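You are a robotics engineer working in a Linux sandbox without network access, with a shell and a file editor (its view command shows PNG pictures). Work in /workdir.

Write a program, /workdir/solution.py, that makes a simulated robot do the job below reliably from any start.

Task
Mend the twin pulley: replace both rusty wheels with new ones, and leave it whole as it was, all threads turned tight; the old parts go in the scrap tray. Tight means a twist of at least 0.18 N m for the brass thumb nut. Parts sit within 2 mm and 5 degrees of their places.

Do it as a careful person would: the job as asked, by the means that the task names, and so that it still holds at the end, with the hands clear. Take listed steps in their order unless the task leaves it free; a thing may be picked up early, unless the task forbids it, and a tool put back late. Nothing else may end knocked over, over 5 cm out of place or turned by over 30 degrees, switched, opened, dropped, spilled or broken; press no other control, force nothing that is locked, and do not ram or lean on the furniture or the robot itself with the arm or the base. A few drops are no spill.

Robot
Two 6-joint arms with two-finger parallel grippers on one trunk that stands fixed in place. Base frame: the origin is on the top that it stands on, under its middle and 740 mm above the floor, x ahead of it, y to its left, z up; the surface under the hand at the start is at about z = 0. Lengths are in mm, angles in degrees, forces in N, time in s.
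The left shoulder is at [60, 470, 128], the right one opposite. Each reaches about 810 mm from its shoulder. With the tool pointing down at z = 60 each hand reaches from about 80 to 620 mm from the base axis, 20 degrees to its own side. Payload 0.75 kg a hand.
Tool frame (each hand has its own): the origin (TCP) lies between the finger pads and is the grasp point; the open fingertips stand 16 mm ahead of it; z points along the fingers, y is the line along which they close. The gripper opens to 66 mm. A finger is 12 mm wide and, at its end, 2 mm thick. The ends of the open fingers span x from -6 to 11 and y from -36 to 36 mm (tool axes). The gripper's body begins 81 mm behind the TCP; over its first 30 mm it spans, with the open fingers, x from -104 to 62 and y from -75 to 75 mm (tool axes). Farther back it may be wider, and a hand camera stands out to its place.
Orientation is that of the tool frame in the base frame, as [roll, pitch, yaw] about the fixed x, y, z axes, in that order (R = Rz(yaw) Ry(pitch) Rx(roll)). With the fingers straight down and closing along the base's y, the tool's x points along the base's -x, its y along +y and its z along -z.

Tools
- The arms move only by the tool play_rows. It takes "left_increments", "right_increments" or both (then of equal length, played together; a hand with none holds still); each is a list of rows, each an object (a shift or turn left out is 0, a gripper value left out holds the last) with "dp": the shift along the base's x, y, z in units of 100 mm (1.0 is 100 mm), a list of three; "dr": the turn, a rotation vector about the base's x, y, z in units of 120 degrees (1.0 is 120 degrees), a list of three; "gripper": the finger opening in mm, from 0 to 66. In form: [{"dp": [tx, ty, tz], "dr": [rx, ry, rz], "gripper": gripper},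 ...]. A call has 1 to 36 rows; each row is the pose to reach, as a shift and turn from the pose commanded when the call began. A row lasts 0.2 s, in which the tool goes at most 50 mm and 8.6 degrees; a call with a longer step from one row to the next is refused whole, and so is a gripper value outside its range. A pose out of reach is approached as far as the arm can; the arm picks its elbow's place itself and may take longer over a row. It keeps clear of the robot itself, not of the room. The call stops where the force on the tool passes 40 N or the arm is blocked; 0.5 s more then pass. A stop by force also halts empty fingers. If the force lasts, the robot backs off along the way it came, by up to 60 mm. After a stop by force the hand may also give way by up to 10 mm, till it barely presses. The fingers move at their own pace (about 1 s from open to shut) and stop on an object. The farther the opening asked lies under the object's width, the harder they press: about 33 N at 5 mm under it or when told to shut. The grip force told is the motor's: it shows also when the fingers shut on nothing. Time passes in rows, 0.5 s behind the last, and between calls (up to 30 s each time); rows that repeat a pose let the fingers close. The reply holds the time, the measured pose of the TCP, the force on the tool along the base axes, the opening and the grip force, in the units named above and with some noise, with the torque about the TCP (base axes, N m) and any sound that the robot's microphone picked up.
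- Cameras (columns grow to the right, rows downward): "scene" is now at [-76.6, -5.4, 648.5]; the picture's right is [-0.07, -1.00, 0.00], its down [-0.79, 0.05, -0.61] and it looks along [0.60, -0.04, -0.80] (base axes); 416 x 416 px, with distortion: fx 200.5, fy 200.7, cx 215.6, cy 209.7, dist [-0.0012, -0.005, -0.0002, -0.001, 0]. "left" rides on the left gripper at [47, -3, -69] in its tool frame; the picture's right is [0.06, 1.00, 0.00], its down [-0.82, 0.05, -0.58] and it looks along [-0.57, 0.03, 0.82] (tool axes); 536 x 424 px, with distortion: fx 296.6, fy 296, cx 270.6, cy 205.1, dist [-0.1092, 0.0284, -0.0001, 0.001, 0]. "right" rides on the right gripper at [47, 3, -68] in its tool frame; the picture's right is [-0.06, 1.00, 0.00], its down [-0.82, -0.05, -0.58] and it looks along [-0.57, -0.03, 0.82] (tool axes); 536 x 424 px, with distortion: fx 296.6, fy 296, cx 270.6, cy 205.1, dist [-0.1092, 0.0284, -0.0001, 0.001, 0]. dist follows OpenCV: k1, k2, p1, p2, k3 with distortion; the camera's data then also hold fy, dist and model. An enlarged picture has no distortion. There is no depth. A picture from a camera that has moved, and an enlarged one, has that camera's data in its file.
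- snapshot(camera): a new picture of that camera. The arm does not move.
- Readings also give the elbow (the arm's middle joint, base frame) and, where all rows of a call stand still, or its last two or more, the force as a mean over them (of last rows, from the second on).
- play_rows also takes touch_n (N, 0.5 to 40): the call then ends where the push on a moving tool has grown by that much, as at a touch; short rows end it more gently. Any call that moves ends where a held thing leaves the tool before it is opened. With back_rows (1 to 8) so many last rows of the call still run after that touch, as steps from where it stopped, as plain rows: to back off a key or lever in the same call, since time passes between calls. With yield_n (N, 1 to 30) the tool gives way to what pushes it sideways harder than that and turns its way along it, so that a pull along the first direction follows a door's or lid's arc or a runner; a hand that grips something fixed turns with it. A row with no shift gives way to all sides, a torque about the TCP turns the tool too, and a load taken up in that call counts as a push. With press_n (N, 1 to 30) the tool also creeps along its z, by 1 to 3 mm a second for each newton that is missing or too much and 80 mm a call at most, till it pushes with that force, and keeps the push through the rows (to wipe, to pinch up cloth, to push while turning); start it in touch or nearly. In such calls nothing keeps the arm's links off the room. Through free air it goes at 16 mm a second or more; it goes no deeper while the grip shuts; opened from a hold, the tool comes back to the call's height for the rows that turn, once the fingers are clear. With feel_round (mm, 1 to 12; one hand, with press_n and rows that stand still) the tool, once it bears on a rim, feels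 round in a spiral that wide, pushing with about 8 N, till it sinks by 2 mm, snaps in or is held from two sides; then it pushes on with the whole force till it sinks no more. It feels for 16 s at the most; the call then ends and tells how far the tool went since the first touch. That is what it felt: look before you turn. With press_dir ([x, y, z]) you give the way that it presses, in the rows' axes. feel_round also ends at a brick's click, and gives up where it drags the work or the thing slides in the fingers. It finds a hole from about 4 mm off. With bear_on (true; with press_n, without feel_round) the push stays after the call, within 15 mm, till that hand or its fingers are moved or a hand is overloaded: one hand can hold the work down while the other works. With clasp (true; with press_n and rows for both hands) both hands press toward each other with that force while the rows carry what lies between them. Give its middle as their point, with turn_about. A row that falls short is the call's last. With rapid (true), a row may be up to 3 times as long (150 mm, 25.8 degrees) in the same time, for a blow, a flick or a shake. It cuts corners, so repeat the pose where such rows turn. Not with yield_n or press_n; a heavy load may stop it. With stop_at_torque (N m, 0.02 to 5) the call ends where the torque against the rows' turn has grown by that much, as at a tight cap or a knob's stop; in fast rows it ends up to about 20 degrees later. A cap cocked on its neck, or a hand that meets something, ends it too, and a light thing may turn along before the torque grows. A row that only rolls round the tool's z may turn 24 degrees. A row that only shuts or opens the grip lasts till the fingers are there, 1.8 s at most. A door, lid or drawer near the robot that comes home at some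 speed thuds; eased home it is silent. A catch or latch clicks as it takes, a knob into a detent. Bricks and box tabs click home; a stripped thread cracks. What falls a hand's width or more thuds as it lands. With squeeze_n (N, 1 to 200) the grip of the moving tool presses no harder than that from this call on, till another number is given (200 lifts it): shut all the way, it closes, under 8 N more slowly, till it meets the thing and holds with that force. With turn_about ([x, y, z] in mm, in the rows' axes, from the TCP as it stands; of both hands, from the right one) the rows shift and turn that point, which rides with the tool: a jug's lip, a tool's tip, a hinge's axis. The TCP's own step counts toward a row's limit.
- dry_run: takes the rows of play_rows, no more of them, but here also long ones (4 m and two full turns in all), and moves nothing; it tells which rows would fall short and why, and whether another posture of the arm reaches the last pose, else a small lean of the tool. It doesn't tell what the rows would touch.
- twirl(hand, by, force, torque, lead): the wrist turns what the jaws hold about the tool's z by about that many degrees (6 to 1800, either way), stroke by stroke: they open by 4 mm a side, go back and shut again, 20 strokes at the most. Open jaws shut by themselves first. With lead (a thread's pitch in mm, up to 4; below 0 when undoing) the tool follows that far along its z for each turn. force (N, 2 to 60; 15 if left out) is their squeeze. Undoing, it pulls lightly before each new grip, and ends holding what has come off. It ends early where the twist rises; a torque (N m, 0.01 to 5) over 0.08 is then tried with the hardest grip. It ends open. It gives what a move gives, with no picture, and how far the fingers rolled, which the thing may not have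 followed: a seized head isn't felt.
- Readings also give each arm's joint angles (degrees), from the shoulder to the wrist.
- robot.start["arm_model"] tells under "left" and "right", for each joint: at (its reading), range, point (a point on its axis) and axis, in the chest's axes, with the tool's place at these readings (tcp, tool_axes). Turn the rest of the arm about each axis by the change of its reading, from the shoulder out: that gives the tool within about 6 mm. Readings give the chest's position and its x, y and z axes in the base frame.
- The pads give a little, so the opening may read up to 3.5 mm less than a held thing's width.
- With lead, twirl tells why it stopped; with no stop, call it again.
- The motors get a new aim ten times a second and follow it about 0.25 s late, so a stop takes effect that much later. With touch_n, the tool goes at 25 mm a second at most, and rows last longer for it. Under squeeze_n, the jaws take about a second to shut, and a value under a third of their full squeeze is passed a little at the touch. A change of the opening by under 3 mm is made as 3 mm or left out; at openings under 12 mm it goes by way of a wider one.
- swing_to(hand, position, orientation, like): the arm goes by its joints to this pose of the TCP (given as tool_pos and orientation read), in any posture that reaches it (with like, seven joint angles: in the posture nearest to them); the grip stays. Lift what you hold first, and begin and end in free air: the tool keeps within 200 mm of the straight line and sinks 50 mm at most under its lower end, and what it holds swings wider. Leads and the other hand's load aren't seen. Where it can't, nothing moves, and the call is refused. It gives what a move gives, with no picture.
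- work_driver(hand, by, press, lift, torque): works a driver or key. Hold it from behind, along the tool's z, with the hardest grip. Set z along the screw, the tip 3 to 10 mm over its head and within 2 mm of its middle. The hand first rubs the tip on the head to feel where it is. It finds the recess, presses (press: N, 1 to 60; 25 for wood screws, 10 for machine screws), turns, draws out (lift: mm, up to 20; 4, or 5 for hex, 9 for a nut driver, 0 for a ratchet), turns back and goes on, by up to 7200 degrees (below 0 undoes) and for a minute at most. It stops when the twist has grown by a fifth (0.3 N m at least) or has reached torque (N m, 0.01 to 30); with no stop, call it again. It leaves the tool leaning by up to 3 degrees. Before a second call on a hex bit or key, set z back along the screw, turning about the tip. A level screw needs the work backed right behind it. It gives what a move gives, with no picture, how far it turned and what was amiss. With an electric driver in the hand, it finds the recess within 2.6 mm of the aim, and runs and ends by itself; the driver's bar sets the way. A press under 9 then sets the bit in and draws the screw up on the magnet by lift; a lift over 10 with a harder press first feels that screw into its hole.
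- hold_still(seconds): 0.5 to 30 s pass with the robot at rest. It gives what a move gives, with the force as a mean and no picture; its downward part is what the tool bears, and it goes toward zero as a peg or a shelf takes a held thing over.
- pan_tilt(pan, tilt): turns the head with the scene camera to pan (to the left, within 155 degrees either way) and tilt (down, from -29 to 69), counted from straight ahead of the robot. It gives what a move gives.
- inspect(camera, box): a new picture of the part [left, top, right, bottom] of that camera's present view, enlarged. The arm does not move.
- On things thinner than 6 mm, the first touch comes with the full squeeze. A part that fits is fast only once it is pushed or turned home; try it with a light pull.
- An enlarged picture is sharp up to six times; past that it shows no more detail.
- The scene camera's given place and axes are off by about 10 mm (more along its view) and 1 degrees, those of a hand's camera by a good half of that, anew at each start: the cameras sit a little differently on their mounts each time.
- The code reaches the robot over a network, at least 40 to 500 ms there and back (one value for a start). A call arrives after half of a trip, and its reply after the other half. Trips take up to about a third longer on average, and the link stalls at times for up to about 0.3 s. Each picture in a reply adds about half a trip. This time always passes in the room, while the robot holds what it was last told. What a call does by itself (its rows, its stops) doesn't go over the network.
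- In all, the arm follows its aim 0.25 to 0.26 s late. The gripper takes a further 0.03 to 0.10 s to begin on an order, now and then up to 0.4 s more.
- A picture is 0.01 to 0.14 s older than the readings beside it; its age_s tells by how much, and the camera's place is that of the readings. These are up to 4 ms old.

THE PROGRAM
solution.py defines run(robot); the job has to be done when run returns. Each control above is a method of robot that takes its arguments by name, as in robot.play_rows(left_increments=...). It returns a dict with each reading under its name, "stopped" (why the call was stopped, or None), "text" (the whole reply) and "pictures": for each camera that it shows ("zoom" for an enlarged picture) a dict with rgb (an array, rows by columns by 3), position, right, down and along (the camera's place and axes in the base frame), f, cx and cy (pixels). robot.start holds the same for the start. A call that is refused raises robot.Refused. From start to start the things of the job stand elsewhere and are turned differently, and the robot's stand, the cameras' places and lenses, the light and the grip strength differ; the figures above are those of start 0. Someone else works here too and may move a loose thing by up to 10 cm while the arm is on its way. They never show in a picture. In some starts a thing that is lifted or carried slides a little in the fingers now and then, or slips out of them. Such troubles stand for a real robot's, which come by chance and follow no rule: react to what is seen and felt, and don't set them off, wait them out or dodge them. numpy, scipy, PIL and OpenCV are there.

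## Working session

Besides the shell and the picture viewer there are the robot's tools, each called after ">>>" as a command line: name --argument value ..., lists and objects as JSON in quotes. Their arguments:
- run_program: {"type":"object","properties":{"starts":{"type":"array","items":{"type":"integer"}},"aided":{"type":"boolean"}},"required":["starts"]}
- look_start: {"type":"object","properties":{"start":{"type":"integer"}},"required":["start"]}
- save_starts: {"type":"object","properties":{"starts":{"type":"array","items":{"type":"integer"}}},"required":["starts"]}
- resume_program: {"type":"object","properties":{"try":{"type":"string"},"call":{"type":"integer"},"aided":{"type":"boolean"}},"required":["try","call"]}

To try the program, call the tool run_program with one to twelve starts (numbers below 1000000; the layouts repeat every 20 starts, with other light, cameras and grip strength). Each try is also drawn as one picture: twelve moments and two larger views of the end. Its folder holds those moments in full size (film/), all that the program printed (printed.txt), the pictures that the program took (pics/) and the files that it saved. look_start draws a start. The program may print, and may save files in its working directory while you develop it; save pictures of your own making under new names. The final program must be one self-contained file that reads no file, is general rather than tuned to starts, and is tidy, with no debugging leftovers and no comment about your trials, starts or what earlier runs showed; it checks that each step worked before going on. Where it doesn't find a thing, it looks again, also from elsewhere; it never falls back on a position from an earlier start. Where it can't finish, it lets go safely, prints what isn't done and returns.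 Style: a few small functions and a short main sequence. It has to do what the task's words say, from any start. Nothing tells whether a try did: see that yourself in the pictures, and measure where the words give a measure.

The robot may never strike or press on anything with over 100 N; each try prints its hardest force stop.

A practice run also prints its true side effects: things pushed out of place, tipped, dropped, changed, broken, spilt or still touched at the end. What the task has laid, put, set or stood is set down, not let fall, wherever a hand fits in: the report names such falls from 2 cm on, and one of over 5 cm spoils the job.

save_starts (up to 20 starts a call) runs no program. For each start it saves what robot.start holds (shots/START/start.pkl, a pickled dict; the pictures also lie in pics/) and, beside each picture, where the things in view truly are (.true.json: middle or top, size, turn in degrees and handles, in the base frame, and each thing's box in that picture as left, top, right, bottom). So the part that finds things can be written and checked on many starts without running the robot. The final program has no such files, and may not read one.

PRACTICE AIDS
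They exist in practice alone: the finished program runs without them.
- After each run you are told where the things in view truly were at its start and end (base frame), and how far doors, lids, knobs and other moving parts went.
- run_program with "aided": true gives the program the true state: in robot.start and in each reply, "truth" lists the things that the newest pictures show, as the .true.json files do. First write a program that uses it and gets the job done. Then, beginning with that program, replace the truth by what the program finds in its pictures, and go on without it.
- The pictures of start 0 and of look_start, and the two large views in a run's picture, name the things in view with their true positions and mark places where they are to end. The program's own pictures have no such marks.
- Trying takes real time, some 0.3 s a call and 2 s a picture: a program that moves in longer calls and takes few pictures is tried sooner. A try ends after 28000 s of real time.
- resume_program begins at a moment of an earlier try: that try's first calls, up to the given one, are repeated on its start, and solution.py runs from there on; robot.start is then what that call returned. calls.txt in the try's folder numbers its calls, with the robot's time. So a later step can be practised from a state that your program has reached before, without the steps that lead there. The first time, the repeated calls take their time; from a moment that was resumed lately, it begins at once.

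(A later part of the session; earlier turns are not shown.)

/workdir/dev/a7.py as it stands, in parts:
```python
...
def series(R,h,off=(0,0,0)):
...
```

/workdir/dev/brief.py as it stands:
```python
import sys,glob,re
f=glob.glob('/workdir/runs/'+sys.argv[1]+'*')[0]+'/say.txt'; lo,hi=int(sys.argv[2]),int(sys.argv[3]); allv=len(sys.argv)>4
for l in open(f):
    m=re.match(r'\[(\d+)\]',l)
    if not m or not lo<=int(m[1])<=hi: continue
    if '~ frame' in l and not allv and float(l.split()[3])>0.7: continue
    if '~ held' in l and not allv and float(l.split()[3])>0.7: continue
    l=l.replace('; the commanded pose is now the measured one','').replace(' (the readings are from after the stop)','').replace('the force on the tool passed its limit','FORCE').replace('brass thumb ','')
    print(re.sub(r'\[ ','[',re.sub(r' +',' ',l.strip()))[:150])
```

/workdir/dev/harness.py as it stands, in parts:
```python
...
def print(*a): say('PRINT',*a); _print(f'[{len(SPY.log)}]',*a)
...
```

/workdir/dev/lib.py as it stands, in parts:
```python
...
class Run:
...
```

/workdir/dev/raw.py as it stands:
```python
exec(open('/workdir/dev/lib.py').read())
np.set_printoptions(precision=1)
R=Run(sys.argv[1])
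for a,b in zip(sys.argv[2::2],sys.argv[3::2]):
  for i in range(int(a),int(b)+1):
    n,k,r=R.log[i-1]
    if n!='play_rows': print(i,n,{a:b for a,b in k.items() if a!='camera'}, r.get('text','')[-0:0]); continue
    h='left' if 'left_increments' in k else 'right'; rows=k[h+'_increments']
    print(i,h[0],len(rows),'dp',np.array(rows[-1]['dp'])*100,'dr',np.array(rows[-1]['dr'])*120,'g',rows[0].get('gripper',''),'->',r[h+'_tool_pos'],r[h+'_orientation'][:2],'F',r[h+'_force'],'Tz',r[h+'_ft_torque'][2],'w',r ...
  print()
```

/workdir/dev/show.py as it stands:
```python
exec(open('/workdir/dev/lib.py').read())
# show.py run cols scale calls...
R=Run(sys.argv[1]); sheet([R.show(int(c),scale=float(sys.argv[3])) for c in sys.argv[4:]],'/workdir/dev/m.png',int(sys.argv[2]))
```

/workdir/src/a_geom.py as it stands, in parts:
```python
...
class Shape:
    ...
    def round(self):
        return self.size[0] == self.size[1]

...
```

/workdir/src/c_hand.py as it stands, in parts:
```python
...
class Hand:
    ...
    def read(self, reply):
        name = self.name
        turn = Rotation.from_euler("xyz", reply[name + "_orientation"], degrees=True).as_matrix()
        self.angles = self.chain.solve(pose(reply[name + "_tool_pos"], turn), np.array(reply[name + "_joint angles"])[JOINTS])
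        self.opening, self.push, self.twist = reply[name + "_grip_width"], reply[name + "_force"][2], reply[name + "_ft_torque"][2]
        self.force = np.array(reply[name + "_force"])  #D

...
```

```bash
cd /workdir && for s in 101 100 110; do echo == $s; python3 dev/brief.py 013_start$s 0 400 | grep -E "pulled|started|enter|\] held|set down|felt|stopped|twist|SOUND|stroke.*0\.[1-9]" | cut -c1-120; done; python3 dev/raw.py 013_start101 251 253 270 273; python3 dev/brief.py 013_start106 0 20 all
```

```text
== 101
[51] stroke [-1.1 -0.1 4.3] -0.06
[62] stroke [0.8 -2.2 4.2] -0.03
[90] felt -9.96 [2. -4.3 -6.7]
[92] pulled 62.47 [0.7 -3.3 -4.7]
[102] felt -9.90 [0.8 -3. -5. ]
[104] pulled 63.62 [2.7 -2.6 -2.3]
[119] stroke [0.3 0.3 2. ] -0.01
[124] pulled 74.34 [1.2 -2.1 -1.7]
[133] felt 10.65 [0.1 3.2 7. ]
[134] set down nut [187.1 142.7 0.8] 0.64 [0.5 0.6 0. ]
[160] enter [-0. 0.7 -2.9] [-2.3 4.1 1.3]
[160] held [-3.4 -0.2 19.8] 0.08 0.13
[161] felt 3.07 [-3. 2.7 7.3]
[164] started [0.4 0.3 7. ] 0.83 [-5.2 5.9 5.6] 0.09 [([290.0, 20.0, 71.0], 0)]
[166] started [-0.2 0.2 7.3] 0.56 [-5.4 9.6 4.3] 0.04 [([290.0, 20.0, 70.0], 0)]
[168] started [-0.3 0.8 5.9] 1.66 [-4. 6.8 0.4] 0.03 [([290.0, 20.0, 70.0], 0)]
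[170] started [0.3 0.1 6.8] 1.06 [-0.2 -0.8 0.8] 0.04 [([290.0, 20.0, 70.0], 0)]
[172] felt -9.91 [2.7 -5. -10.5]
[174] pulled 64.86 [1.8 -2.9 -6.1]
[187] stroke [-0.2 0.6 -0.4] 0.04
[205] stroke [-0.9 -0.8 0.3] 0.08
[218] stroke [-1.8 2.4 0.2] 0.04
[240] stroke [-1.7 3.2 -0.3] 0.04
[252] stroke [6.7 -12.9 0.2] 0.31
[266] twist 154.10 -0.63 0.07
[267] twist 144.20 -0.78 0.15
[268] twist 134.10 -0.69 0.17
[269] twist 124.10 -0.66 0.08
[270] twist 114.20 -0.73 0.18
[271] twist 103.90 -0.48 0.03
[274] stopped stopped in row 5 (left hand): the held thing left the tool
== 100
[65] stroke [-0.6 -1. 4.1] -0.04
[75] felt -9.90 [-0.9 -0.7 -5.6]
[77] pulled 61.82 [-0.7 -0.2 -4.7]
[89] felt -10.00 [1.4 3.6 -7.7]
[91] pulled 62.45 [0. 0.8 -4.4]
[103] stroke [-1.4 2. 0.5] -0.03
[107] pulled 73.53 [1.2 1.9 -1.1]
[116] felt 13.02 [-1.9 -6.5 14. ]
[117] set down nut [183.5 -124.6 3. ] 0.43 [-1.4 -0.8 2.5]
[154] enter [-0.7 -0.9 -4.3] [1.3 -0.6 -0.1]
[154] held [-0.2 0.1 20.3] 1.43 1.63
[156] felt 2.90 [1.2 -0.8 9.8]
[159] started [0.6 -0.6 6. ] 1.45 [1.1 2.3 -1.6] 0.03 [([290.0, -80.0, 71.0], 0)]
[161] started [-0.2 -0.2 6.4] 0.34 [2.4 4.2 2.5] 0.04 [([290.0, -80.0, 70.0], 0)]
[163] started [-0.5 0.5 5.6] 2.12 [0.1 -2.1 2.1] 0.07 [([290.0, -80.0, 70.0], 0)]
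[165] started [1.3 0.9 4.6] 1.34 [1.8 1.5 1.6] 0.02 [([290.0, -80.0, 70.0], 0)]
[166] felt -9.78 [4.4 5.6 -8.7]
[168] pulled 61.28 [3. 3.2 -3. ]
[179] stroke [2.6 1.9 0.1] 0.02
[189] stroke [0.9 3.5 0.5] 0.05
[199] stroke [-0.7 -2.2 -0.5] 0.06
[210] stroke [-3.7 -3. 0.1] 0.06
[219] stroke [0.9 0.2 0.8] 0.07
[232] twist -150.30 0.37 0.11
[233] twist -140.50 0.54 0.06
[234] twist -130.70 0.76 0.10
[235] twist -120.70 0.79 0.08
[236] twist -110.50 0.59 0.08
[237] twist -100.50 0.54 0.10
[238] twist -90.50 0.57 0.08
[239] twist -80.10 0.17 0.07
[240] twist -70.90 0.91 0.10
[241] twist -60.90 0.92 0.11
[242] twist -50.60 0.65 0.12
[243] twist -40.50 0.54 0.07
[244] twist -30.50 0.52 0.10
[245] twist -20.60 0.68 0.06
[246] twist -10.50 0.53 0.06
[247] twist -0.30 0.34 0.11
[248] twist 9.50 0.53 0.13
[249] twist 19.70 0.38 0.12
[250] twist 29.70 0.37 0.05
[251] twist 39.40 0.69 0.09
[252] twist 49.90 0.10 0.08
[253] twist 59.90 0.19 0.07
[254] twist 69.80 0.26 0.05
[255] twist 79.70 0.31 0.09
[256] twist 89.60 0.48 0.09
[257] twist 99.30 0.73 0.13
[258] twist 109.40 0.64 0.18
[259] twist 119.80 0.20 0.02
[260] twist 129.40 0.62 0.26
[261] twist 139.30 0.79 0.21
[262] twist 149.30 0.71 0.22
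[263] twist 159.40 0.62 0.14
[274] twist -151.20 0.54 0.18
[275] twist -140.80 0.12 -0.04
[276] twist -131.20 0.47 0.24
[277] twist -121.10 0.42 0.18
[278] twist -110.90 0.17 0.08
[279] twist -101.50 0.78 0.27
[280] twist -91.00 0.34 0.22
[281] twist -81.70 1.04 0.38
[282] twist -71.10 0.42 0.26
[283] twist -61.40 0.72 0.26
[284] twist -51.90 1.16 0.33
[285] twist -40.90 0.22 0.20
[286] twist -31.50 0.84 0.45
[287] twist -21.00 0.29 -0.03
[288] twist -11.00 0.27 0.18
[289] twist -0.70 0.02 0.16
[290] twist 9.00 0.33 0.07
[291] twist 18.80 0.48 0.26
[292] twist 29.00 0.25 0.22
[293] twist 38.50 0.84 0.30
[294] twist 49.40 -0.09 0.04
[297] stopped stopped in row 5 (right hand): the held thing left the tool
== 110
[24] stroke [-0.3 -5.8 5.7] -0.03
[62] stroke [-0.7 -3.3 4.9] -0.04
[80] felt -9.99 [0.5 1.5 -5.6]
[82] pulled 62.50 [0. 2.2 -4.8]
[95] felt -9.91 [-0.2 4.8 -12.4]
[97] pulled 63.62 [-1.2 0.6 -5.9]
[115] pulled 74.92 [0.5 3.1 -1.3]
[123] felt 10.12 [-1. -2.2 7.9]
[124] set down nut [97.9 -157. 0.1] 0.28 [-0.8 -1.2 4.7]
[154] enter [-0. -0.3 -2.3] [0.6 -0.2 2.4]
[154] held [-1.7 0.3 18.6] 1.73 1.17
[155] felt 2.96 [-1.3 -2.6 7.2]
[158] started [0.4 -0.7 6.2] 0.93 [-0.3 -5.3 1.6] 0.06 [([190.0, -80.0, 71.0], 0)]
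[160] started [0.4 -0.3 7.5] 1.67 [-2.2 -5.3 2.1] 0.01 [([190.0, -80.0, 70.0], 0)]
[162] started [-1. -0.1 6.3] 1.15 [-2.1 -2.8 1.6] 0.05 [([190.0, -80.0, 70.0], 0)]
[164] started [0.5 -0.1 6.2] 1.35 [-0.3 0.3 -0.8] 0.06 [([190.0, -80.0, 70.0], 0)]
[167] felt -10.18 [2.3 7.1 -16.2]
[169] pulled 63.47 [1. 4. -9.6]
[182] stroke [-0.2 -1.9 -0.2] 0.05
[192] stroke [0.7 1.5 1.5] 0.10
[203] stroke [-0.3 -1.4 0.5] 0.06
[213] stroke [1. -1.8 -0.5] 0.04
[227] stroke [-0.4 -2.6 4.5] 0.06
[237] twist -150.60 0.44 0.07
[238] twist -140.50 0.36 0.06
[239] twist -130.30 0.11 0.07
[240] twist -120.40 0.27 0.06
[241] twist -110.30 0.17 0.07
[242] twist -100.60 0.43 0.06
[243] twist -90.20 0.09 0.08
[244] twist -80.20 0.04 0.04
[245] twist -70.10 -0.05 0.08
[246] twist -60.20 0.10 0.06
[247] twist -50.40 0.28 0.05
[248] twist -40.40 0.30 0.09
[249] twist -30.50 0.37 0.09
[250] twist -20.40 0.28 0.05
[251] twist -10.20 0.10 0.05
[252] twist -0.70 0.52 0.03
[253] twist 9.50 0.40 0.06
[254] twist 19.30 0.52 0.06
[255] twist 29.60 0.29 0.06
[256] twist 39.40 0.50 0.03
[257] twist 49.20 0.66 0.06
[258] twist 59.40 0.48 0.04
[259] twist 69.20 0.70 0.05
[260] twist 79.10 0.75 0.04
[261] twist 89.30 0.55 0.06
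[262] twist 98.80 1.06 0.15
[263] twist 109.50 0.39 0.08
[264] twist 119.00 0.82 0.07
[265] twist 129.40 0.43 0.13
[268] stopped stopped in row 5 (right hand): the held thing left the tool
251 l 1 dp [0. 0. 0.] dr [0. 0. 0.] g 0.0 -> [289.6, 19.9, 74.4] [177.6, 0.3] F [-1.8, 0.3, 0.2] Tz -0.02 w 29.1 
252 l 15 dp [-0. -0.  0.] dr [ 1.2  0.8 40. ] g  -> [297.0, 16.4, 74.8] [177.7, 0.2] F [6.7, -12.9, 0.2] Tz 0.31 w 25.8 
253 l 1 dp [0. 0. 0.] dr [0. 0. 0.] g 47.0 -> [298.2, 23.5, 73.4] [178.7, 1.3] F [2.9, -1.9, 2.4] Tz 0.05 w 46.6 

270 l 3 dp [ 0. -0. -0.] dr [ -0.4  -0.2 -10. ] g  -> [284.7, 17.3, 74.8] [178.3, -2.3] F [-1.4, -2.5, 1.1] Tz 0.18 w 27.9 
271 l 3 dp [ 0. -0.  0.] dr [ -0.4  -0.2 -10. ] g  -> [282.0, 16.8, 74.5] [178.5, -2.6] F [-2.1, -0.2, 2.6] Tz 0.03 w 26.2 
272 l 3 dp [ 0. -0.  0.] dr [ -0.4  -0.2 -10. ] g  -> [279.3, 16.7, 74.0] [178.6, -2.8] F [-3.4, 2.2, 2.5] Tz 0.12 w 24.5 
273 l 5 dp [0. 0. 0.] dr [0. 0. 0.] g  -> [279.2, 16.7, 74.0] [178.6, -2.8] F [-3.8, 2.7, 2.0] Tz 0.07 w 24.5 

[5] mount left 1.00 [40.2 0.4 -62.2]
[6] mount right 1.00 [49.8 9.3 -64.5]
[13] survey [378. 57.] 0.00 [378. 384.] [array([393., -168.]), array([60., -6.]), array([180., 18.]), array([489., 135.])]
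[15] ~ frame 0.27 [-1.2 0.5 4.1] [3.5 0.1 0.2]
[16] ~ frame 0.29 [-0.7 0.1 4.2] [3.4 0. 0.2]
```

```bash
cd /workdir && python3 dev/show.py 013_start106 2 1.2 15 16
```

```text
(no output)
```

View /workdir/dev/m.png

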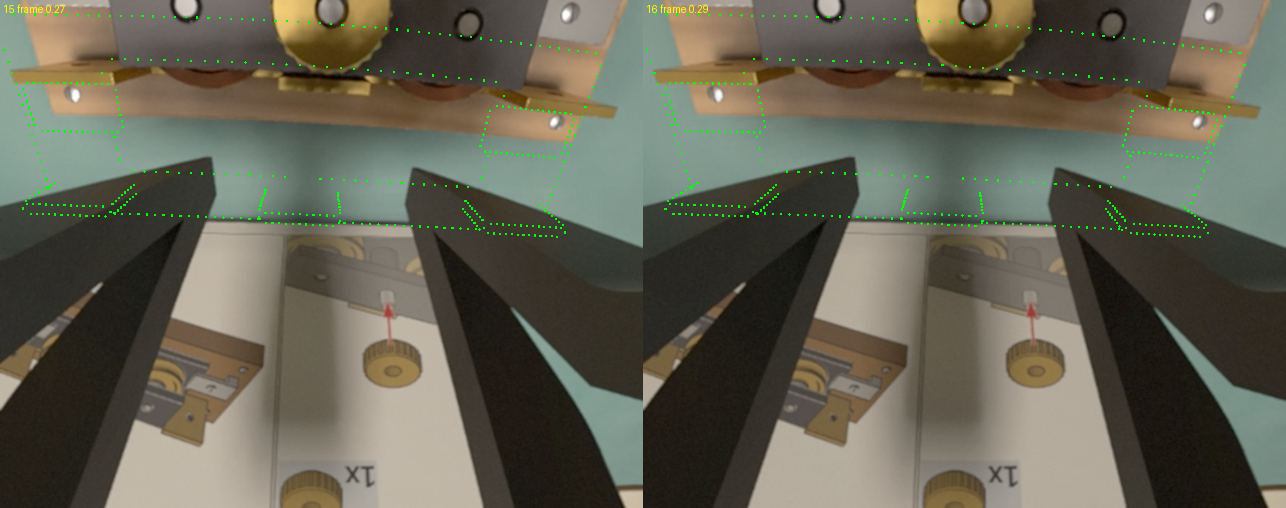

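```bash
cd /workdir && cat > dev/nut.py <<'E'
exec(open('/workdir/dev/lib.py').read())
for run in sys.argv[1:]:
    R=Run(run); last=None; out=[]
    for i,(n,k,r) in enumerate(R.log):
        for t in r.get('truth',[]):
            if 'nut' in t['name'] and 'centre' in t:
                s=(t['centre'][2],[v for a,v in t.items() if a in('turn','yaw','turned')])
                if s!=last: out.append(f"{i+1}:{s[0]:.0f}/{s[1]}")
                last=s; T=t
    print(run,' '.join(out))
print(T)
E
python3 dev/nut.py 013_start100 013_start101 013_start110; python3 dev/brief.py 013_start100 170 300 | grep "nut height"| cut -c1-30 | tr '\n' ' '; python3 dev/raw.py 013_start100 254 264 274 284 | sed 's/l 3 dp.*->//; s/r 3 dp.*->//'
```

```text
013_start100 1:64/[-90.0] 28:65/[-128.0] 39:66/[-169.0] 52:67/[147.0] 65:68/[109.0] 74:69/[68.0] 87:70/[24.0] 88:70/[25.0] 103:71/[-14.0] 104:72/[-14.0] 105:76/[-14.0] 106:81/[-14.0] 108:102/[-14.0] 109:107/[-179.0] 111:27/[-179.0] 112:15/[-179.0] 113:13/[-180.0] 114:11/[-179.0] 115:10/[-179.0] 118:7/[-178.0] 132:7/[-177.0] 133:101/[-177.0] 134:96/[-8.0] 136:81/[-8.0] 138:79/[-7.0] 142:77/[-7.0] 150:76/[-7.0] 152:78/[-8.0] 153:71/[-7.0] 158:71/[-86.0] 160:70/[-165.0] 161:70/[-166.0] 162:70/[115.0] 164:70/[35.0] 179:69/[76.0] 180:69/[75.0] 189:68/[125.0] 199:67/[164.0] 210:66/[-154.0] 219:64/[-113.0] 232:64/[-122.0] 233:64/[-132.0] 234:64/[-142.0] 235:64/[-152.0] 236:64/[-162.0] 237:64/[-172.0] 238:64/[178.0] 239:64/[168.0] 240:64/[159.0] 241:64/[149.0] 242:64/[138.0] 243:64/[128.0] 244:64/[118.0] 245:64/[109.0] 246:64/[99.0] 247:64/[89.0] 248:64/[79.0] 249:64/[69.0] 250:64/[59.0] 251:64/[49.0] 252:64/[39.0] 253:64/[29.0] 254:64/[19.0] 255:64/[9.0] 256:64/[-1.0] 257:64/[-10.0] 258:64/[-18.0] 260:64/[-24.0] 261:63/[-26.0] 276:63/[-27.0] 280:63/[-28.0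] 286:63/[-29.0] 287:63/[-30.0] 294:63/[-31.0]
013_start101 1:64/[-90.0] 27:65/[-130.0] 51:66/[-171.0] 52:66/[-170.0] 61:66/[-171.0] 62:67/[146.0] 77:68/[106.0] 88:69/[65.0] 101:70/[24.0] 119:71/[-16.0] 121:73/[-16.0] 122:78/[-16.0] 123:81/[-16.0] 125:100/[-16.0] 126:109/[176.0] 128:28/[176.0] 129:13/[176.0] 130:12/[176.0] 131:9/[177.0] 132:7/[177.0] 133:7/[176.0] 145:7/[177.0] 146:99/[177.0] 147:93/[-15.0] 149:73/[-15.0] 151:80/[-14.0] 153:82/[-14.0] 155:80/[-14.0] 157:78/[-14.0] 159:71/[-13.0] 163:71/[-91.0] 165:70/[-169.0] 167:70/[112.0] 169:70/[32.0] 187:69/[70.0] 205:68/[114.0] 218:67/[157.0] 228:66/[-162.0] 240:64/[-116.0] 252:64/[-29.0] 266:63/[-30.0]
013_start110 1:64/[-90.0] 24:65/[-131.0] 40:66/[-174.0] 52:67/[148.0] 62:68/[106.0] 79:69/[65.0] 92:70/[25.0] 110:71/[-18.0] 112:73/[-18.0] 113:78/[-18.0] 114:81/[-18.0] 116:100/[-18.0] 117:104/[158.0] 119:28/[158.0] 120:14/[158.0] 121:11/[158.0] 122:8/[158.0] 123:7/[158.0] 142:101/[158.0] 143:98/[-22.0] 145:78/[-22.0] 147:76/[-21.0] 153:71/[-22.0] 157:71/[-102.0] 159:70/[178.0] 161:70/[98.0] 163:70/[18.0] 182:69/[59.0] 192:68/[106.0] 203:67/[147.0] 204:67/[146.0] 212:67/[147.0] 213:66/[-168.0] 227:64/[-131.0] 237:64/[-140.0] 238:64/[-150.0] 239:64/[-161.0] 240:64/[-171.0] 241:64/[179.0] 242:64/[170.0] 243:64/[159.0] 244:64/[149.0] 245:64/[139.0] 246:64/[129.0] 247:64/[119.0] 248:64/[109.0] 249:64/[99.0] 250:64/[88.0] 251:64/[78.0] 252:64/[68.0] 253:64/[58.0] 254:64/[48.0] 255:64/[38.0] 256:64/[28.0] 257:64/[18.0] 258:64/[8.0] 259:64/[-2.0] 260:64/[-12.0] 261:64/[-22.0] 262:64/[-30.0] 263:64/[-31.0]
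{'name': 'brass thumb nut', 'centre': [190.0, -80.0, 64.0], 'size': [30.0, 30.0, 14.0], 'yaw': -31.0, 'tilt': 0, 'foot_top_z': [57.0, 71.0]}
[171] nut height 63.02 [([290. [182] nut height 62.07 [([290. [192] nut height 60.79 [([290. [202] nut height 59.81 [([290. [213] nut height 58.51 [([290. [222] nut height 57.40 [([290. [266] nut height 56.73 [([290. 254  [292.4, -81.5, 71.8] [-179.5, 1.3] F [2.7, 0.9, 0.4] Tz 0.05 w 29.2 
255  [292.3, -81.9, 71.9] [-179.6, 1.3] F [2.3, 0.4, 1.4] Tz 0.09 w 29.2 
256  [292.2, -82.2, 71.9] [-179.8, 1.4] F [1.3, 1.4, 2.3] Tz 0.09 w 29.2 
257  [292.2, -82.6, 71.9] [-179.9, 1.4] F [1.7, -1.2, 2.3] Tz 0.13 w 29.2 
258  [292.4, -83.3, 71.8] [-180.0, 1.4] F [0.5, -1.9, 3.9] Tz 0.18 w 29.2 
259  [291.7, -83.4, 71.9] [-180.0, 1.2] F [0.8, -1.2, 1.8] Tz 0.02 w 28.8 
260  [291.2, -83.3, 71.9] [179.8, 1.2] F [-0.3, -0.8, 4.6] Tz 0.26 w 28.8 
261  [291.0, -84.2, 71.8] [179.7, 1.4] F [0.2, -2.1, 3.4] Tz 0.21 w 29.2 
262  [290.5, -84.4, 71.8] [179.6, 1.4] F [-0.8, -4.3, 7.6] Tz 0.22 w 29.5 
263  [290.2, -83.2, 71.9] [179.5, 0.9] F [1.2, -1.0, 1.1] Tz 0.14 w 28.8 
264 r 1 dp [0. 0. 0.] dr [0. 0. 0.] g 47.0 -> [290.2, -81.6, 71.8] [179.3, 0.6] F [0.5, 0.1, 0.6] Tz 0.03 w 46.8 

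274  [287.6, -82.9, 71.9] [178.9, 0.6] F [-4.0, -1.7, 3.4] Tz 0.18 w 29.5 
275  [287.1, -82.3, 72.1] [178.7, 0.3] F [-1.7, -1.2, 5.9] Tz -0.04 w 28.8 
276  [286.9, -81.6, 72.0] [178.8, 0.0] F [-3.3, -0.2, 4.5] Tz 0.24 w 29.2 
277  [284.6, -81.1, 71.8] [178.8, 0.0] F [-4.0, -1.1, 4.2] Tz 0.18 w 29.2 
278  [284.0, -80.0, 72.0] [179.0, -0.3] F [-1.8, 0.7, 3.3] Tz 0.08 w 28.8 
279  [284.0, -79.0, 72.0] [179.2, -0.4] F [-2.7, 0.7, 1.9] Tz 0.27 w 28.8 
280  [282.1, -76.7, 71.7] [179.7, -0.4] F [-0.2, 5.5, 0.5] Tz 0.22 w 29.2 
281  [281.4, -74.1, 71.6] [-179.8, -0.1] F [0.0, 8.2, 0.9] Tz 0.38 w 28.4 
282  [284.1, -74.6, 72.0] [-179.4, -0.5] F [0.8, 6.2, -0.5] Tz 0.26 w 28.4 
283  [285.1, -73.3, 72.1] [-178.9, -0.2] F [3.0, 11.2, 0.2] Tz 0.26 w 29.2 
284  [286.2, -70.8, 72.5] [-178.5, 0.4] F [5.2, 13.7, 0.4] Tz 0.33 w 28.4 
```

```bash
cd /workdir && python3 dev/raw.py 013_start100 230 232 && python3 - <<'E'
exec(open('/workdir/dev/lib.py').read())
R=Run('013_start100'); d=np.array(R.log[231][1]['right_increments'][-1]['dr']); print(list(d/norm(d)))
open('/workdir/solution.py','w').write(f'''
import numpy as np
AX=np.array({[float(x) for x in d/norm(d)]})
def run(robot):
    def show(tag,r):
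        y=[t['yaw'] for t in r.get('truth',[]) if 'nut' in t['name']]
        print(tag,r['right_joint angles'][6],r['right_ft_torque'][2],r.get('right_mean force'),r['right_grip_width'],r['right_gripper_force'],r['right_tool_pos'],y,(r['stopped'] or '')[:90],[l for l in r['text'].split(chr(10)) if 'heard' in l])
    def roll(by,n,**k):
        return robot.play_rows(right_increments=[dict(dr=list(AX*by*(i+1)/n/120)) for i in range(n)],**k)
    show('shut',robot.play_rows(right_increments=[dict(gripper=0)],squeeze_n=200))
    show('fast',roll(170,15)); show('fast',roll(30,8))
    r=roll(108,36,stop_at_torque=0.15); show('slow',r)
    for k in range(6): show('step',roll(2,1))
    show('open',robot.play_rows(right_increments=[dict(gripper=45)]))
    show('shut',robot.play_rows(right_increments=[dict(gripper=0)]))
    for k in range(10): show('undo',roll(-1.5,1))
    for k in range(26): show('step',roll(2,1))
    show('open',robot.play_rows(right_increments=[dict(gripper=45)]))
''')
E
```

```text
230 r 2 dp [-0.2 -0.4 -3.7] dr [-0.4  0.2  0. ] g  -> [290.1, -81.3, 74.4] [179.4, -0.5] F [0.1, 0.4, 0.1] Tz -0.01 w 46.4 
231 r 1 dp [0. 0. 0.] dr [0. 0. 0.] g 0.0 -> [288.2, -82.8, 71.8] [179.0, 0.3] F [-1.2, -2.3, 5.3] Tz 0.02 w 29.5 
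232 r 3 dp [-0.  0. -0.] dr [  0.2   0.  -10. ] g  -> [288.0, -82.4, 71.8] [179.0, 0.1] F [-0.9, -1.6, 0.5] Tz 0.11 w 29.2 

[np.float64(0.016672003486751685), np.float64(0.00046875602447748094), np.float64(-0.9998609026097216)]
```

>>> resume_program --try "013_start100" --call 231 --aided true

```text
start 100: the program ran to its end; ended at 334 s after 49 calls; force stops 0; side effects: none; picture: runs/014_start100/film.png
truly, at the start (base frame, mm): new wheel middle [276.0, -268.0, 6.0], turned -166.0 degrees; new wheel middle [141.0, -208.0, 6.0], turned -126.0 degrees; pulley cover plate middle [290.0, -80.0, 53.0], turned -90.0 degrees; brass thumb nut middle [290.0, -80.0, 64.0], turned -90.0 degrees; rusty wheel middle [290.0, -40.0, 34.0], turned -90.0 degrees; rusty wheel middle [290.0, -120.0, 34.0], turned -90.0 degrees; scrap tray top [280.0, 230.0, 4.0], turned -90.0 degrees; leaflet middle [529.0, -85.0, 133.0], turned -88.0 degrees; scrap tray middle [280.0, 230.0, 14.0], turned -90.0 degrees
truly, at the end (base frame, mm): new wheel middle [276.0, -268.0, 6.0], turned -166.0 degrees; steel collar middle [290.0, -40.0, 44.0], turned -90.0 degrees; new wheel middle [141.0, -208.0, 6.0], turned -126.0 degrees; pulley cover plate middle [290.0, -80.0, 53.0], turned -90.0 degrees; brass thumb nut middle [290.0, -80.0, 63.0], turned -34.0 degrees; rusty wheel middle [290.0, -40.0, 34.0], turned -90.0 degrees; rusty wheel middle [290.0, -120.0, 34.0], turned -90.0 degrees; scrap tray top [280.0, 230.0, 4.0], turned -90.0 degrees; leaflet middle [529.0, -85.0, 133.0], turned -88.0 degrees; scrap tray middle [280.0, 230.0, 14.0], turned -90.0 degrees
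5.0 0.1 [291.8, -82.2, 71.9] [-19.0]  []
shut 107.3 0.08 [-0.52, -0.92, 0.15] 29.2 29.6 [292.4, -82.9, 72.0] [-19.0]  []
undo 106.7 -0.16 None 29.2 30.1 [292.4, -82.9, 72.0] [-19.0]  []
undo 105.0 -0.17 None 29.2 29.7 [292.4, -82.8, 72.1] [-17.0]  []
undo 103.6 -0.14 None 29.2 30.0 [292.5, -82.8, 72.1] [-16.0]  []
undo 102.1 -0.1 None 29.2 29.9 [292.5, -82.7, 72.1] [-14.0]  []
undo 100.3 -0.12 None 29.2 29.9 [292.6, -82.7, 72.1] [-13.0]  []
undo 98.9 -0.08 None 29.2 30.4 [292.7, -82.6, 72.1] [-11.0]  []
undo 97.5 -0.08 None 29.2 29.6 [292.7, -82.6, 72.1] [-10.0]  []
undo 95.5 -0.01 None 29.2 29.9 [292.7, -82.5, 72.1] [-8.0]  []
undo 94.5 -0.04 None 28.8 29.6 [292.8, -82.5, 72.1] [-7.0]  []
undo 92.7 -0.03 None 28.8 29.9 [292.8, -82.4, 72.1] [-5.0]  []
step 93.6 0.07 None 29.2 29.7 [292.8, -82.5, 72.1] [-6.0]  []
step 96.2 0.05 None 28.8 30.3 [292.7, -82.6, 72.1] [-9.0]  []
step 97.6 0.08 None 28.8 30.4 [292.7, -82.6, 72.1] [-10.0]  []
step 100.2 0.08 None 28.8 29.8 [292.6, -82.7, 72.1] [-12.0]  []
step 101.5 0.13 None 29.2 30.9 [292.6, -82.7, 72.1] [-14.0]  []
step 104.1 0.17 None 29.2 29.8 [292.5, -82.8, 72.1] [-16.0]  []
step 105.8 0.17 None 29.2 30.1 [292.4, -82.8, 72.1] [-18.0]  []
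step 107.4 0.21 None 29.2 30.3 [292.4, -82.9, 72.1] [-19.0]  []
step 109.9 0.23 None 29.2 29.9 [292.3, -83.0, 72.1] [-22.0]  []
step 111.7 0.27 None 29.2 29.9 [292.2, -83.0, 72.1] [-24.0]  []
step 113.6 0.29 None 29.2 29.6 [292.2, -83.1, 72.1] [-26.0]  []
step 115.9 0.19 None 29.2 30.1 [292.2, -83.2, 72.1] [-26.0]  []
step 117.5 0.3 None 29.2 30.0 [292.1, -83.3, 72.1] [-28.0]  []
step 119.7 0.32 None 29.2 30.6 [292.1, -83.4, 72.1] [-29.0]  []
step 122.0 0.25 None 29.2 29.6 [291.6, -83.2, 72.1] [-30.0]  []
step 123.5 0.26 None 28.8 30.3 [291.4, -82.9, 72.1] [-30.0]  []
step 125.9 0.16 None 28.8 29.9 [291.4, -83.1, 72.1] [-30.0]  []
step 127.8 0.18 None 28.8 30.6 [291.4, -83.2, 72.2] [-30.0]  []
step 130.3 0.09 None 28.4 29.9 [291.4, -83.5, 72.2] [-30.0]  []
step 132.0 0.15 None 28.4 29.9 [291.2, -83.2, 72.2] [-30.0]  []
step 134.1 0.18 None 28.4 29.9 [291.2, -83.5, 72.2] [-30.0]  []
step 135.5 0.28 None 28.4 30.0 [291.1, -83.2, 72.2] [-30.0]  []
step 137.1 0.39 None 28.4 30.0 [290.9, -82.9, 72.3] [-30.0]  []
step 139.4 0.35 None 28.4 29.7 [290.8, -83.1, 72.4] [-31.0]  []
step 141.1 0.46 None 28.4 30.0 [290.7, -83.0, 72.4] [-33.0]  []
step 143.2 0.49 None 28.4 30.1 [290.6, -82.9, 72.4] [-34.0]  []
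open 144.1 0.06 [-1.36, -2.33, -0.42] 45.4 0.2 [290.0, -83.9, 72.4] [-34.0]  []
```

```bash
cd /workdir && head -12 runs/014_start100/printed.txt | cut -c1-220; python3 dev/brief.py 013_start101 134 160 | cut -c1-100;  python3 dev/brief.py 013_start100 107 154 | cut -c1-100
```

```text
shut -159.9 0.06 [-0.49, -2.72, 4.83] 29.2 28.4 [288.5, -83.1, 71.6] [-113.0]  []
fast 9.5 0.06 None 29.2 28.2 [292.0, -79.1, 72.0] [78.0]  []
fast 39.5 0.06 None 29.2 29.0 [292.7, -80.5, 72.1] [47.0]  []
slow 95.9 -0.22 None 28.8 28.5 [292.5, -82.7, 71.9] [-9.0] stopped in row 20 (right hand): the torque grew by the amount asked; the commanded pose is []
step 97.0 0.19 None 29.2 28.3 [292.4, -82.8, 71.9] [-10.0]  []
step 98.8 0.21 None 29.2 28.8 [292.4, -82.8, 71.9] [-12.0]  []
step 100.6 0.18 None 29.2 28.7 [292.3, -82.9, 71.9] [-14.0]  []
step 102.4 0.2 None 29.2 28.8 [292.3, -82.9, 71.9] [-15.0]  []
step 104.8 0.24 None 29.2 28.4 [292.2, -83.0, 72.0] [-18.0]  []
step 106.4 0.27 None 29.2 28.5 [292.2, -83.1, 72.0] [-19.0]  []
open 106.9 -0.02 [0.32, 0.04, 0.6] 45.0 0.1 [291.8, -82.2, 71.9] [-19.0]  []
shut 107.3 0.08 [-0.52, -0.92, 0.15] 29.2 29.6 [292.4, -82.9, 72.0] [-19.0]  []
[134] set down nut [187.1 142.7 0.8] 0.64 [0.5 0.6 0. ]
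[138] ~ spot nut 0.97 [0.7 -0.4 -0.3] [-0. 0. 0.]
[140] ~ spot nut 0.95 [-0.7 0.3 0.9] [-0.1 -0. 0. ]
[142] ~ spot nut 0.99 [-0.3 0.2 0.1] [-0.2 -0.1 0. ]
[142] line [0.4 0.3] 7.20 0.27
[145] take nut 28.40 [-2.2 1.3 19.2] [-0.5 1.1 4.1]
[150] line [0.1 -1. ] -0.46 0.28
[152] line [0.5 -0.4] 6.40 0.37
[154] line [-1.5 0.5] 8.50 0.52
[156] line [0.9 0.4] 5.94 0.56
[158] line [-0.6 0. ] 4.52 0.43
[160] enter [-0. 0.7 -2.9] [-2.3 4.1 1.3]
[160] held [-3.4 -0.2 19.8] 0.08 0.13
[107] pulled 73.53 [1.2 1.9 -1.1]
[116] felt 13.02 [-1.9 -6.5 14. ]
[117] set down nut [183.5 -124.6 3. ] 0.43 [-1.4 -0.8 2.5]
[121] ~ spot nut 0.65 [-1.6 1.3 1.8] [-0. -0. 0.]
[123] ~ spot nut 0.73 [-1.6 -0.8 2.6] [-0.1 0.3 -0. ]
[125] ~ spot nut 0.75 [2.1 0.1 -3.1] [0.2 0.5 -0. ]
[125] line [1.4 3.3] 10.39 0.67
[127] ~ spot nut 0.86 [0.4 -0.2 -0.9] [0.2 0.1 -0. ]
[127] line [1.1 1. ] 6.34 1.18
[129] ~ spot nut 0.87 [0.2 0. 0.2] [0.3 0.2 -0. ]
[129] line [0.5 -0.6] 5.23 1.84
[132] take nut 28.40 [0.7 -1.4 18.9] [0.2 0.1 4.4]
[137] line [1. -2.2] 6.62 0.42
[139] line [0.5 1.4] 3.84 0.65
[141] line [0.3 1. ] 3.40 0.60
[143] line [-0.2 -1.5] 2.29 0.72
[145] line [-0. 1.4] 2.11 0.54
[147] line [1.9 0.4] 2.06 1.20
[149] line [-0.6 -0.9] 1.68 0.88
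[151] line [-0.5 -0.3] 0.89 0.64
[154] enter [-0.7 -0.9 -4.3] [1.3 -0.6 -0.1]
[154] held [-0.2 0.1 20.3] 1.43 1.63
```

```bash
cd /workdir && cat > dev/jr.py <<'E'
__name__='x'; exec(open('/workdir/dev/a7.py').read())
np.set_printoptions(precision=2,floatmode='fixed')
R=Run(sys.argv[1]); S=series(R,sys.argv[2])
for a,b in zip(sys.argv[3::2],sys.argv[4::2]):
  for s in S:
    if int(a)<=s['call']<=int(b):
        k=R.log[s['call']-1][1][sys.argv[2]+'_increments']
        print(s['call'],'cmd',(s['path'][-1]-s['q0'])[:5],'got',(s['q']-s['qb'])[:5].round(1).tolist(),'lag',(s['path'][-1]-s['q'])[:5].round(1).tolist(),'z %.1f F%d'%(s['T'][2,3],norm(s['F'])),k[0].get('gripper',''))
  print()
E
python3 dev/jr.py 013_start101 left 53 61 199 204 209 217 141 145
```

```text
53 cmd [-0.03 -2.18 -1.48  0.59  0.58] got [0.0, -0.8, -1.3, 0.5, 0.9] lag [-0.1, -1.2, -0.0, 0.2, -1.6] z 89.5 F1 47.0
55 cmd [-0.03 -0.05  1.58 -0.16 -0.63] got [0.0, 0.0, 1.2, -0.1, -1.0] lag [-0.2, -1.2, 0.4, 0.1, -1.3] z 83.5 F4 
57 cmd [ 0.04  0.00 -0.00 -0.37 -0.36] got [0.0, -0.1, 0.1, -0.3, -0.3] lag [-0.1, -1.1, 0.3, 0.0, -1.3] z 83.5 F1 
59 cmd [ 0.00  1.70  0.00 -0.00 -0.00] got [0.0, 0.3, 0.1, 0.1, -0.4] lag [-0.1, 0.3, 0.2, -0.1, -0.9] z 80.2 F0 
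60 cmd [ 0.00  0.43  0.00 -0.00 -0.00] got [0.0, 0.8, 0.0, -0.1, 0.7] lag [-0.1, -0.1, 0.2, 0.0, -1.6] z 73.7 F2 
61 cmd [0.00 0.00 0.00 0.00 0.00] got [0.0, 0.0, 0.0, 0.1, -0.6] lag [-0.1, -0.1, 0.2, -0.1, -1.0] z 73.7 F1 0.0

199 cmd [-0.00 -0.01 -0.00 -0.06 -0.45] got [0.0, 0.1, -0.2, -0.1, -0.1] lag [-0.3, 0.0, 0.0, 0.2, -1.4] z 87.4 F0 
201 cmd [ 0.00  0.38  0.00 -0.00 -0.00] got [0.0, 0.0, 0.1, 0.0, -0.5] lag [-0.3, 0.4, -0.1, 0.2, -0.9] z 87.3 F1 
202 cmd [-0.00  0.34  0.00  0.00 -0.00] got [0.0, 0.3, 0.0, 0.1, -0.1] lag [-0.3, 0.5, -0.1, 0.1, -0.8] z 84.4 F1 
203 cmd [-0.00  0.30 -0.00 -0.00  0.00] got [0.0, 0.8, 0.0, 0.0, 0.5] lag [-0.3, -0.0, -0.1, 0.1, -1.3] z 77.5 F3 
204 cmd [0.00 0.00 0.00 0.00 0.00] got [0.0, 0.2, -0.3, 0.0, 0.2] lag [-0.3, -0.2, 0.2, 0.1, -1.5] z 77.1 F2 0.0

209 cmd [-0.04  1.63 -1.45 -0.24  0.34] got [0.0, 0.0, -0.4, -0.1, 0.2] lag [-0.0, 0.4, -0.9, 0.1, -0.9] z 90.1 F4 
211 cmd [ 0.00  0.28  0.09  0.04 -0.70] got [0.0, 0.6, -0.5, 0.0, 0.0] lag [-0.0, 0.1, -0.3, 0.1, -1.6] z 87.3 F3 
213 cmd [-0.00  0.48  0.00  0.00 -0.00] got [0.0, 0.4, -0.1, 0.0, -0.2] lag [-0.0, 0.2, -0.2, 0.1, -1.4] z 84.1 F4 
214 cmd [-0.00  0.36  0.00  0.00 -0.00] got [0.0, 0.3, 0.0, 0.0, 0.0] lag [-0.0, 0.3, -0.2, 0.1, -1.4] z 81.3 F3 
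215 cmd [-0.00  0.13 -0.00 -0.00  0.00] got [0.0, 0.1, 0.0, 0.0, -0.4] lag [-0.0, 0.3, -0.2, 0.1, -1.0] z 81.1 F1 
216 cmd [-0.00  0.09 -0.00 -0.00  0.00] got [0.0, 0.0, 0.0, 0.0, -0.1] lag [-0.0, 0.4, -0.2, 0.1, -0.9] z 80.9 F1 
217 cmd [0.00 0.00 0.00 0.00 0.00] got [0.1, 0.2, 0.0, 0.1, 0.3] lag [-0.1, 0.2, -0.2, 0.0, -1.2] z 78.9 F2 0.0

141 cmd [-0.39  1.84  1.79  0.08 -4.88] got [0.0, 1.9, 1.7, -0.1, -4.8] lag [0.0, 0.9, 0.5, 0.1, -2.0] z 26.6 F0 
143 cmd [-0.00  0.55  0.00  0.00 -0.00] got [0.0, 0.2, 0.5, 0.0, -0.7] lag [0.0, 1.3, -0.0, 0.1, -1.3] z 23.5 F1 
144 cmd [ 0.00  0.50 -0.00 -0.00  0.00] got [0.0, 0.6, 0.0, 0.0, 0.4] lag [0.0, 1.2, -0.0, 0.1, -1.7] z 19.9 F1 
145 cmd [0.00 0.00 0.00 0.00 0.00] got [0.1, 0.1, 0.0, 0.0, 0.1] lag [-0.1, 1.1, -0.0, 0.1, -1.8] z 19.5 F4 0.0
```

```bash
cd /workdir && python3 dev/jr.py 013_start100 right 136 153; python3 dev/brief.py 013_start100 136 154 all | grep -E "frame|held" | cut -c1-80; cat > dev/a11.py <<'E'
__name__='x'; exec(open('/workdir/dev/a7.py').read())
np.set_printoptions(precision=2)
# wrist-only nudges: commanded vs got
for run in sys.argv[1:]:
    R=Run(run)
    for h in('left','right'):
        S=series(R,h); 
        for j in (3,4):
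            P=[];lastw=0
            for s in S:
                c=s['path'][-1]-s['q0']; g=(s['q']-s['qb'])[j]
                if abs(c[[0,2]]).max()<.1 and abs(c[5])<1 and abs(c[j])>.1 and norm(s['F'])<5: P.append((abs(c[j]),g*np.sign(c[j]),np.sign(c[j])!=lastw))
                if abs(c[j])>.1: lastw=np.sign(c[j])
            P=np.array(P)
            if len(P)>8: print(run,h,j,*['%s n=%d loss %.2f sd %.2f'%(t,(P[:,2]==v).sum(),np.mean((P[:,0]-P[:,1])[P[:,2]==v]),np.std((P[:,0]-P[:,1])[P[:,2]==v])) for t,v in(('same',0),('rev',1))])
E
python3 dev/a11.py 013_start100 013_start101 013_start110 012_start101
```

```text
136 cmd [-0.20 -0.91  4.29  0.75 -3.83] got [-0.1, 0.0, 3.0, 0.4, -3.4] lag [-0.4, -1.3, 1.3, 0.3, -1.8] z 90.9 F2 
138 cmd [ 0.04  1.02 -0.01 -0.73  0.70] got [-0.2, 0.0, 0.5, -0.1, 0.1] lag [-0.2, -0.3, 0.8, -0.3, -1.2] z 88.6 F1 
140 cmd [ 0.00  0.00 -0.00  0.40 -0.60] got [0.0, 0.0, 0.0, 0.0, -0.1] lag [-0.2, -0.3, 0.8, 0.1, -1.7] z 88.4 F0 
142 cmd [-0.00 -0.00  0.00  0.18 -0.29] got [0.0, 0.0, 0.2, 0.2, -0.9] lag [-0.2, -0.3, 0.6, 0.0, -1.1] z 87.1 F1 
144 cmd [-0.00 -0.00  0.00 -0.38  0.56] got [0.0, 0.0, 0.0, -0.4, 0.6] lag [-0.2, -0.3, 0.6, 0.1, -1.1] z 87.0 F0 
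146 cmd [ 0.00  0.00 -0.00  0.50 -0.56] got [0.0, 0.0, 0.1, 0.7, 0.0] lag [-0.2, -0.3, 0.5, -0.1, -1.7] z 86.9 F1 
148 cmd [-0.00  0.00 -0.00 -0.47 -0.32] got [0.0, 0.0, 0.0, -0.4, -0.6] lag [-0.2, -0.3, 0.5, -0.2, -1.4] z 86.7 F1 
150 cmd [ 0.00 -0.00  0.00  0.05  0.48] got [0.0, 0.0, 0.1, -0.1, -0.1] lag [-0.2, -0.3, 0.4, -0.0, -0.8] z 85.8 F1 
152 cmd [ 0.74 -1.48  0.18 -0.52  0.15] got [0.2, -0.2, 0.1, -0.4, 0.4] lag [0.4, -1.5, 0.5, -0.2, -1.1] z 88.1 F3 
153 cmd [ 0.00  2.36  0.00 -0.00 -0.00] got [0.1, 0.8, 0.0, -0.2, -0.2] lag [0.3, 0.0, 0.5, 0.0, -0.9] z 80.9 F1 

[137] ~ held 0.98 [0.2 -0. -0.2] [-0.1 -0.2 -0. ]
[137] ~ frame 0.89 [0. -0.3 -0.1] [-0. -0. -0.]
[139] ~ held 0.97 [0.2 0. -0.2] [0. -0.2 -0. ]
[139] ~ frame 0.91 [-0.3 0.5 0.3] [0.1 0. -0. ]
[141] ~ held 0.97 [0.1 -0. -0. ] [-0.1 -0.1 -0. ]
[141] ~ frame 0.88 [-0. -0. 0.2] [0. -0. -0.]
[143] ~ held 0.98 [0.1 -0. -0.1] [-0.1 -0.1 0. ]
[143] ~ frame 0.88 [0. -0.6 -0.3] [-0.1 0. 0. ]
[145] ~ held 0.90 [-0.1 -0. 0.1] [0. 0.1 0. ]
[145] ~ frame 0.94 [-0.1 0.4 -0. ] [0.1 -0. -0. ]
[147] ~ held 0.98 [0.1 0. -0.1] [-0.1 -0.1 -0. ]
[147] ~ frame 0.93 [0.4 0.1 0. ] [-0. -0. -0.]
[149] ~ held 0.97 [0. 0. 0.] [0. -0.1 -0. ]
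[149] ~ frame 0.90 [-0.3 -0.5 0. ] [-0. 0. -0.]
[151] ~ held 0.92 [-0.1 0. 0.1] [0.1 0. -0. ]
[151] ~ frame 0.92 [0.2 0.3 0.1] [0.1 -0. -0. ]
[154] ~ held 0.93 [-0.3 0.1 0. ] [0. 0.2 0. ]
[154] ~ frame 0.91 [-0.2 0.1 0.6] [0.1 -0.1 -0.1]
[154] held [-0.2 0.1 20.3] 1.43 1.63
013_start100 right 3 same n=7 loss 0.01 sd 0.13 rev n=13 loss 0.18 sd 0.21
013_start100 right 4 same n=12 loss 0.00 sd 0.32 rev n=12 loss 0.37 sd 0.23
013_start101 left 3 same n=6 loss -0.04 sd 0.20 rev n=17 loss 0.24 sd 0.17
013_start101 left 4 same n=12 loss 0.04 sd 0.31 rev n=14 loss 0.26 sd 0.25
013_start110 right 3 same n=5 loss 0.00 sd 0.23 rev n=13 loss 0.22 sd 0.23
013_start110 right 4 same n=4 loss -0.06 sd 0.29 rev n=15 loss 0.12 sd 0.20
012_start101 left 3 same n=6 loss -0.08 sd 0.18 rev n=9 loss 0.25 sd 0.20
012_start101 left 4 same n=8 loss 0.01 sd 0.55 rev n=7 loss 0.16 sd 0.19
012_start101 right 4 same n=6 loss 0.67 sd 0.82 rev n=6 loss 1.83 sd 3.53
```

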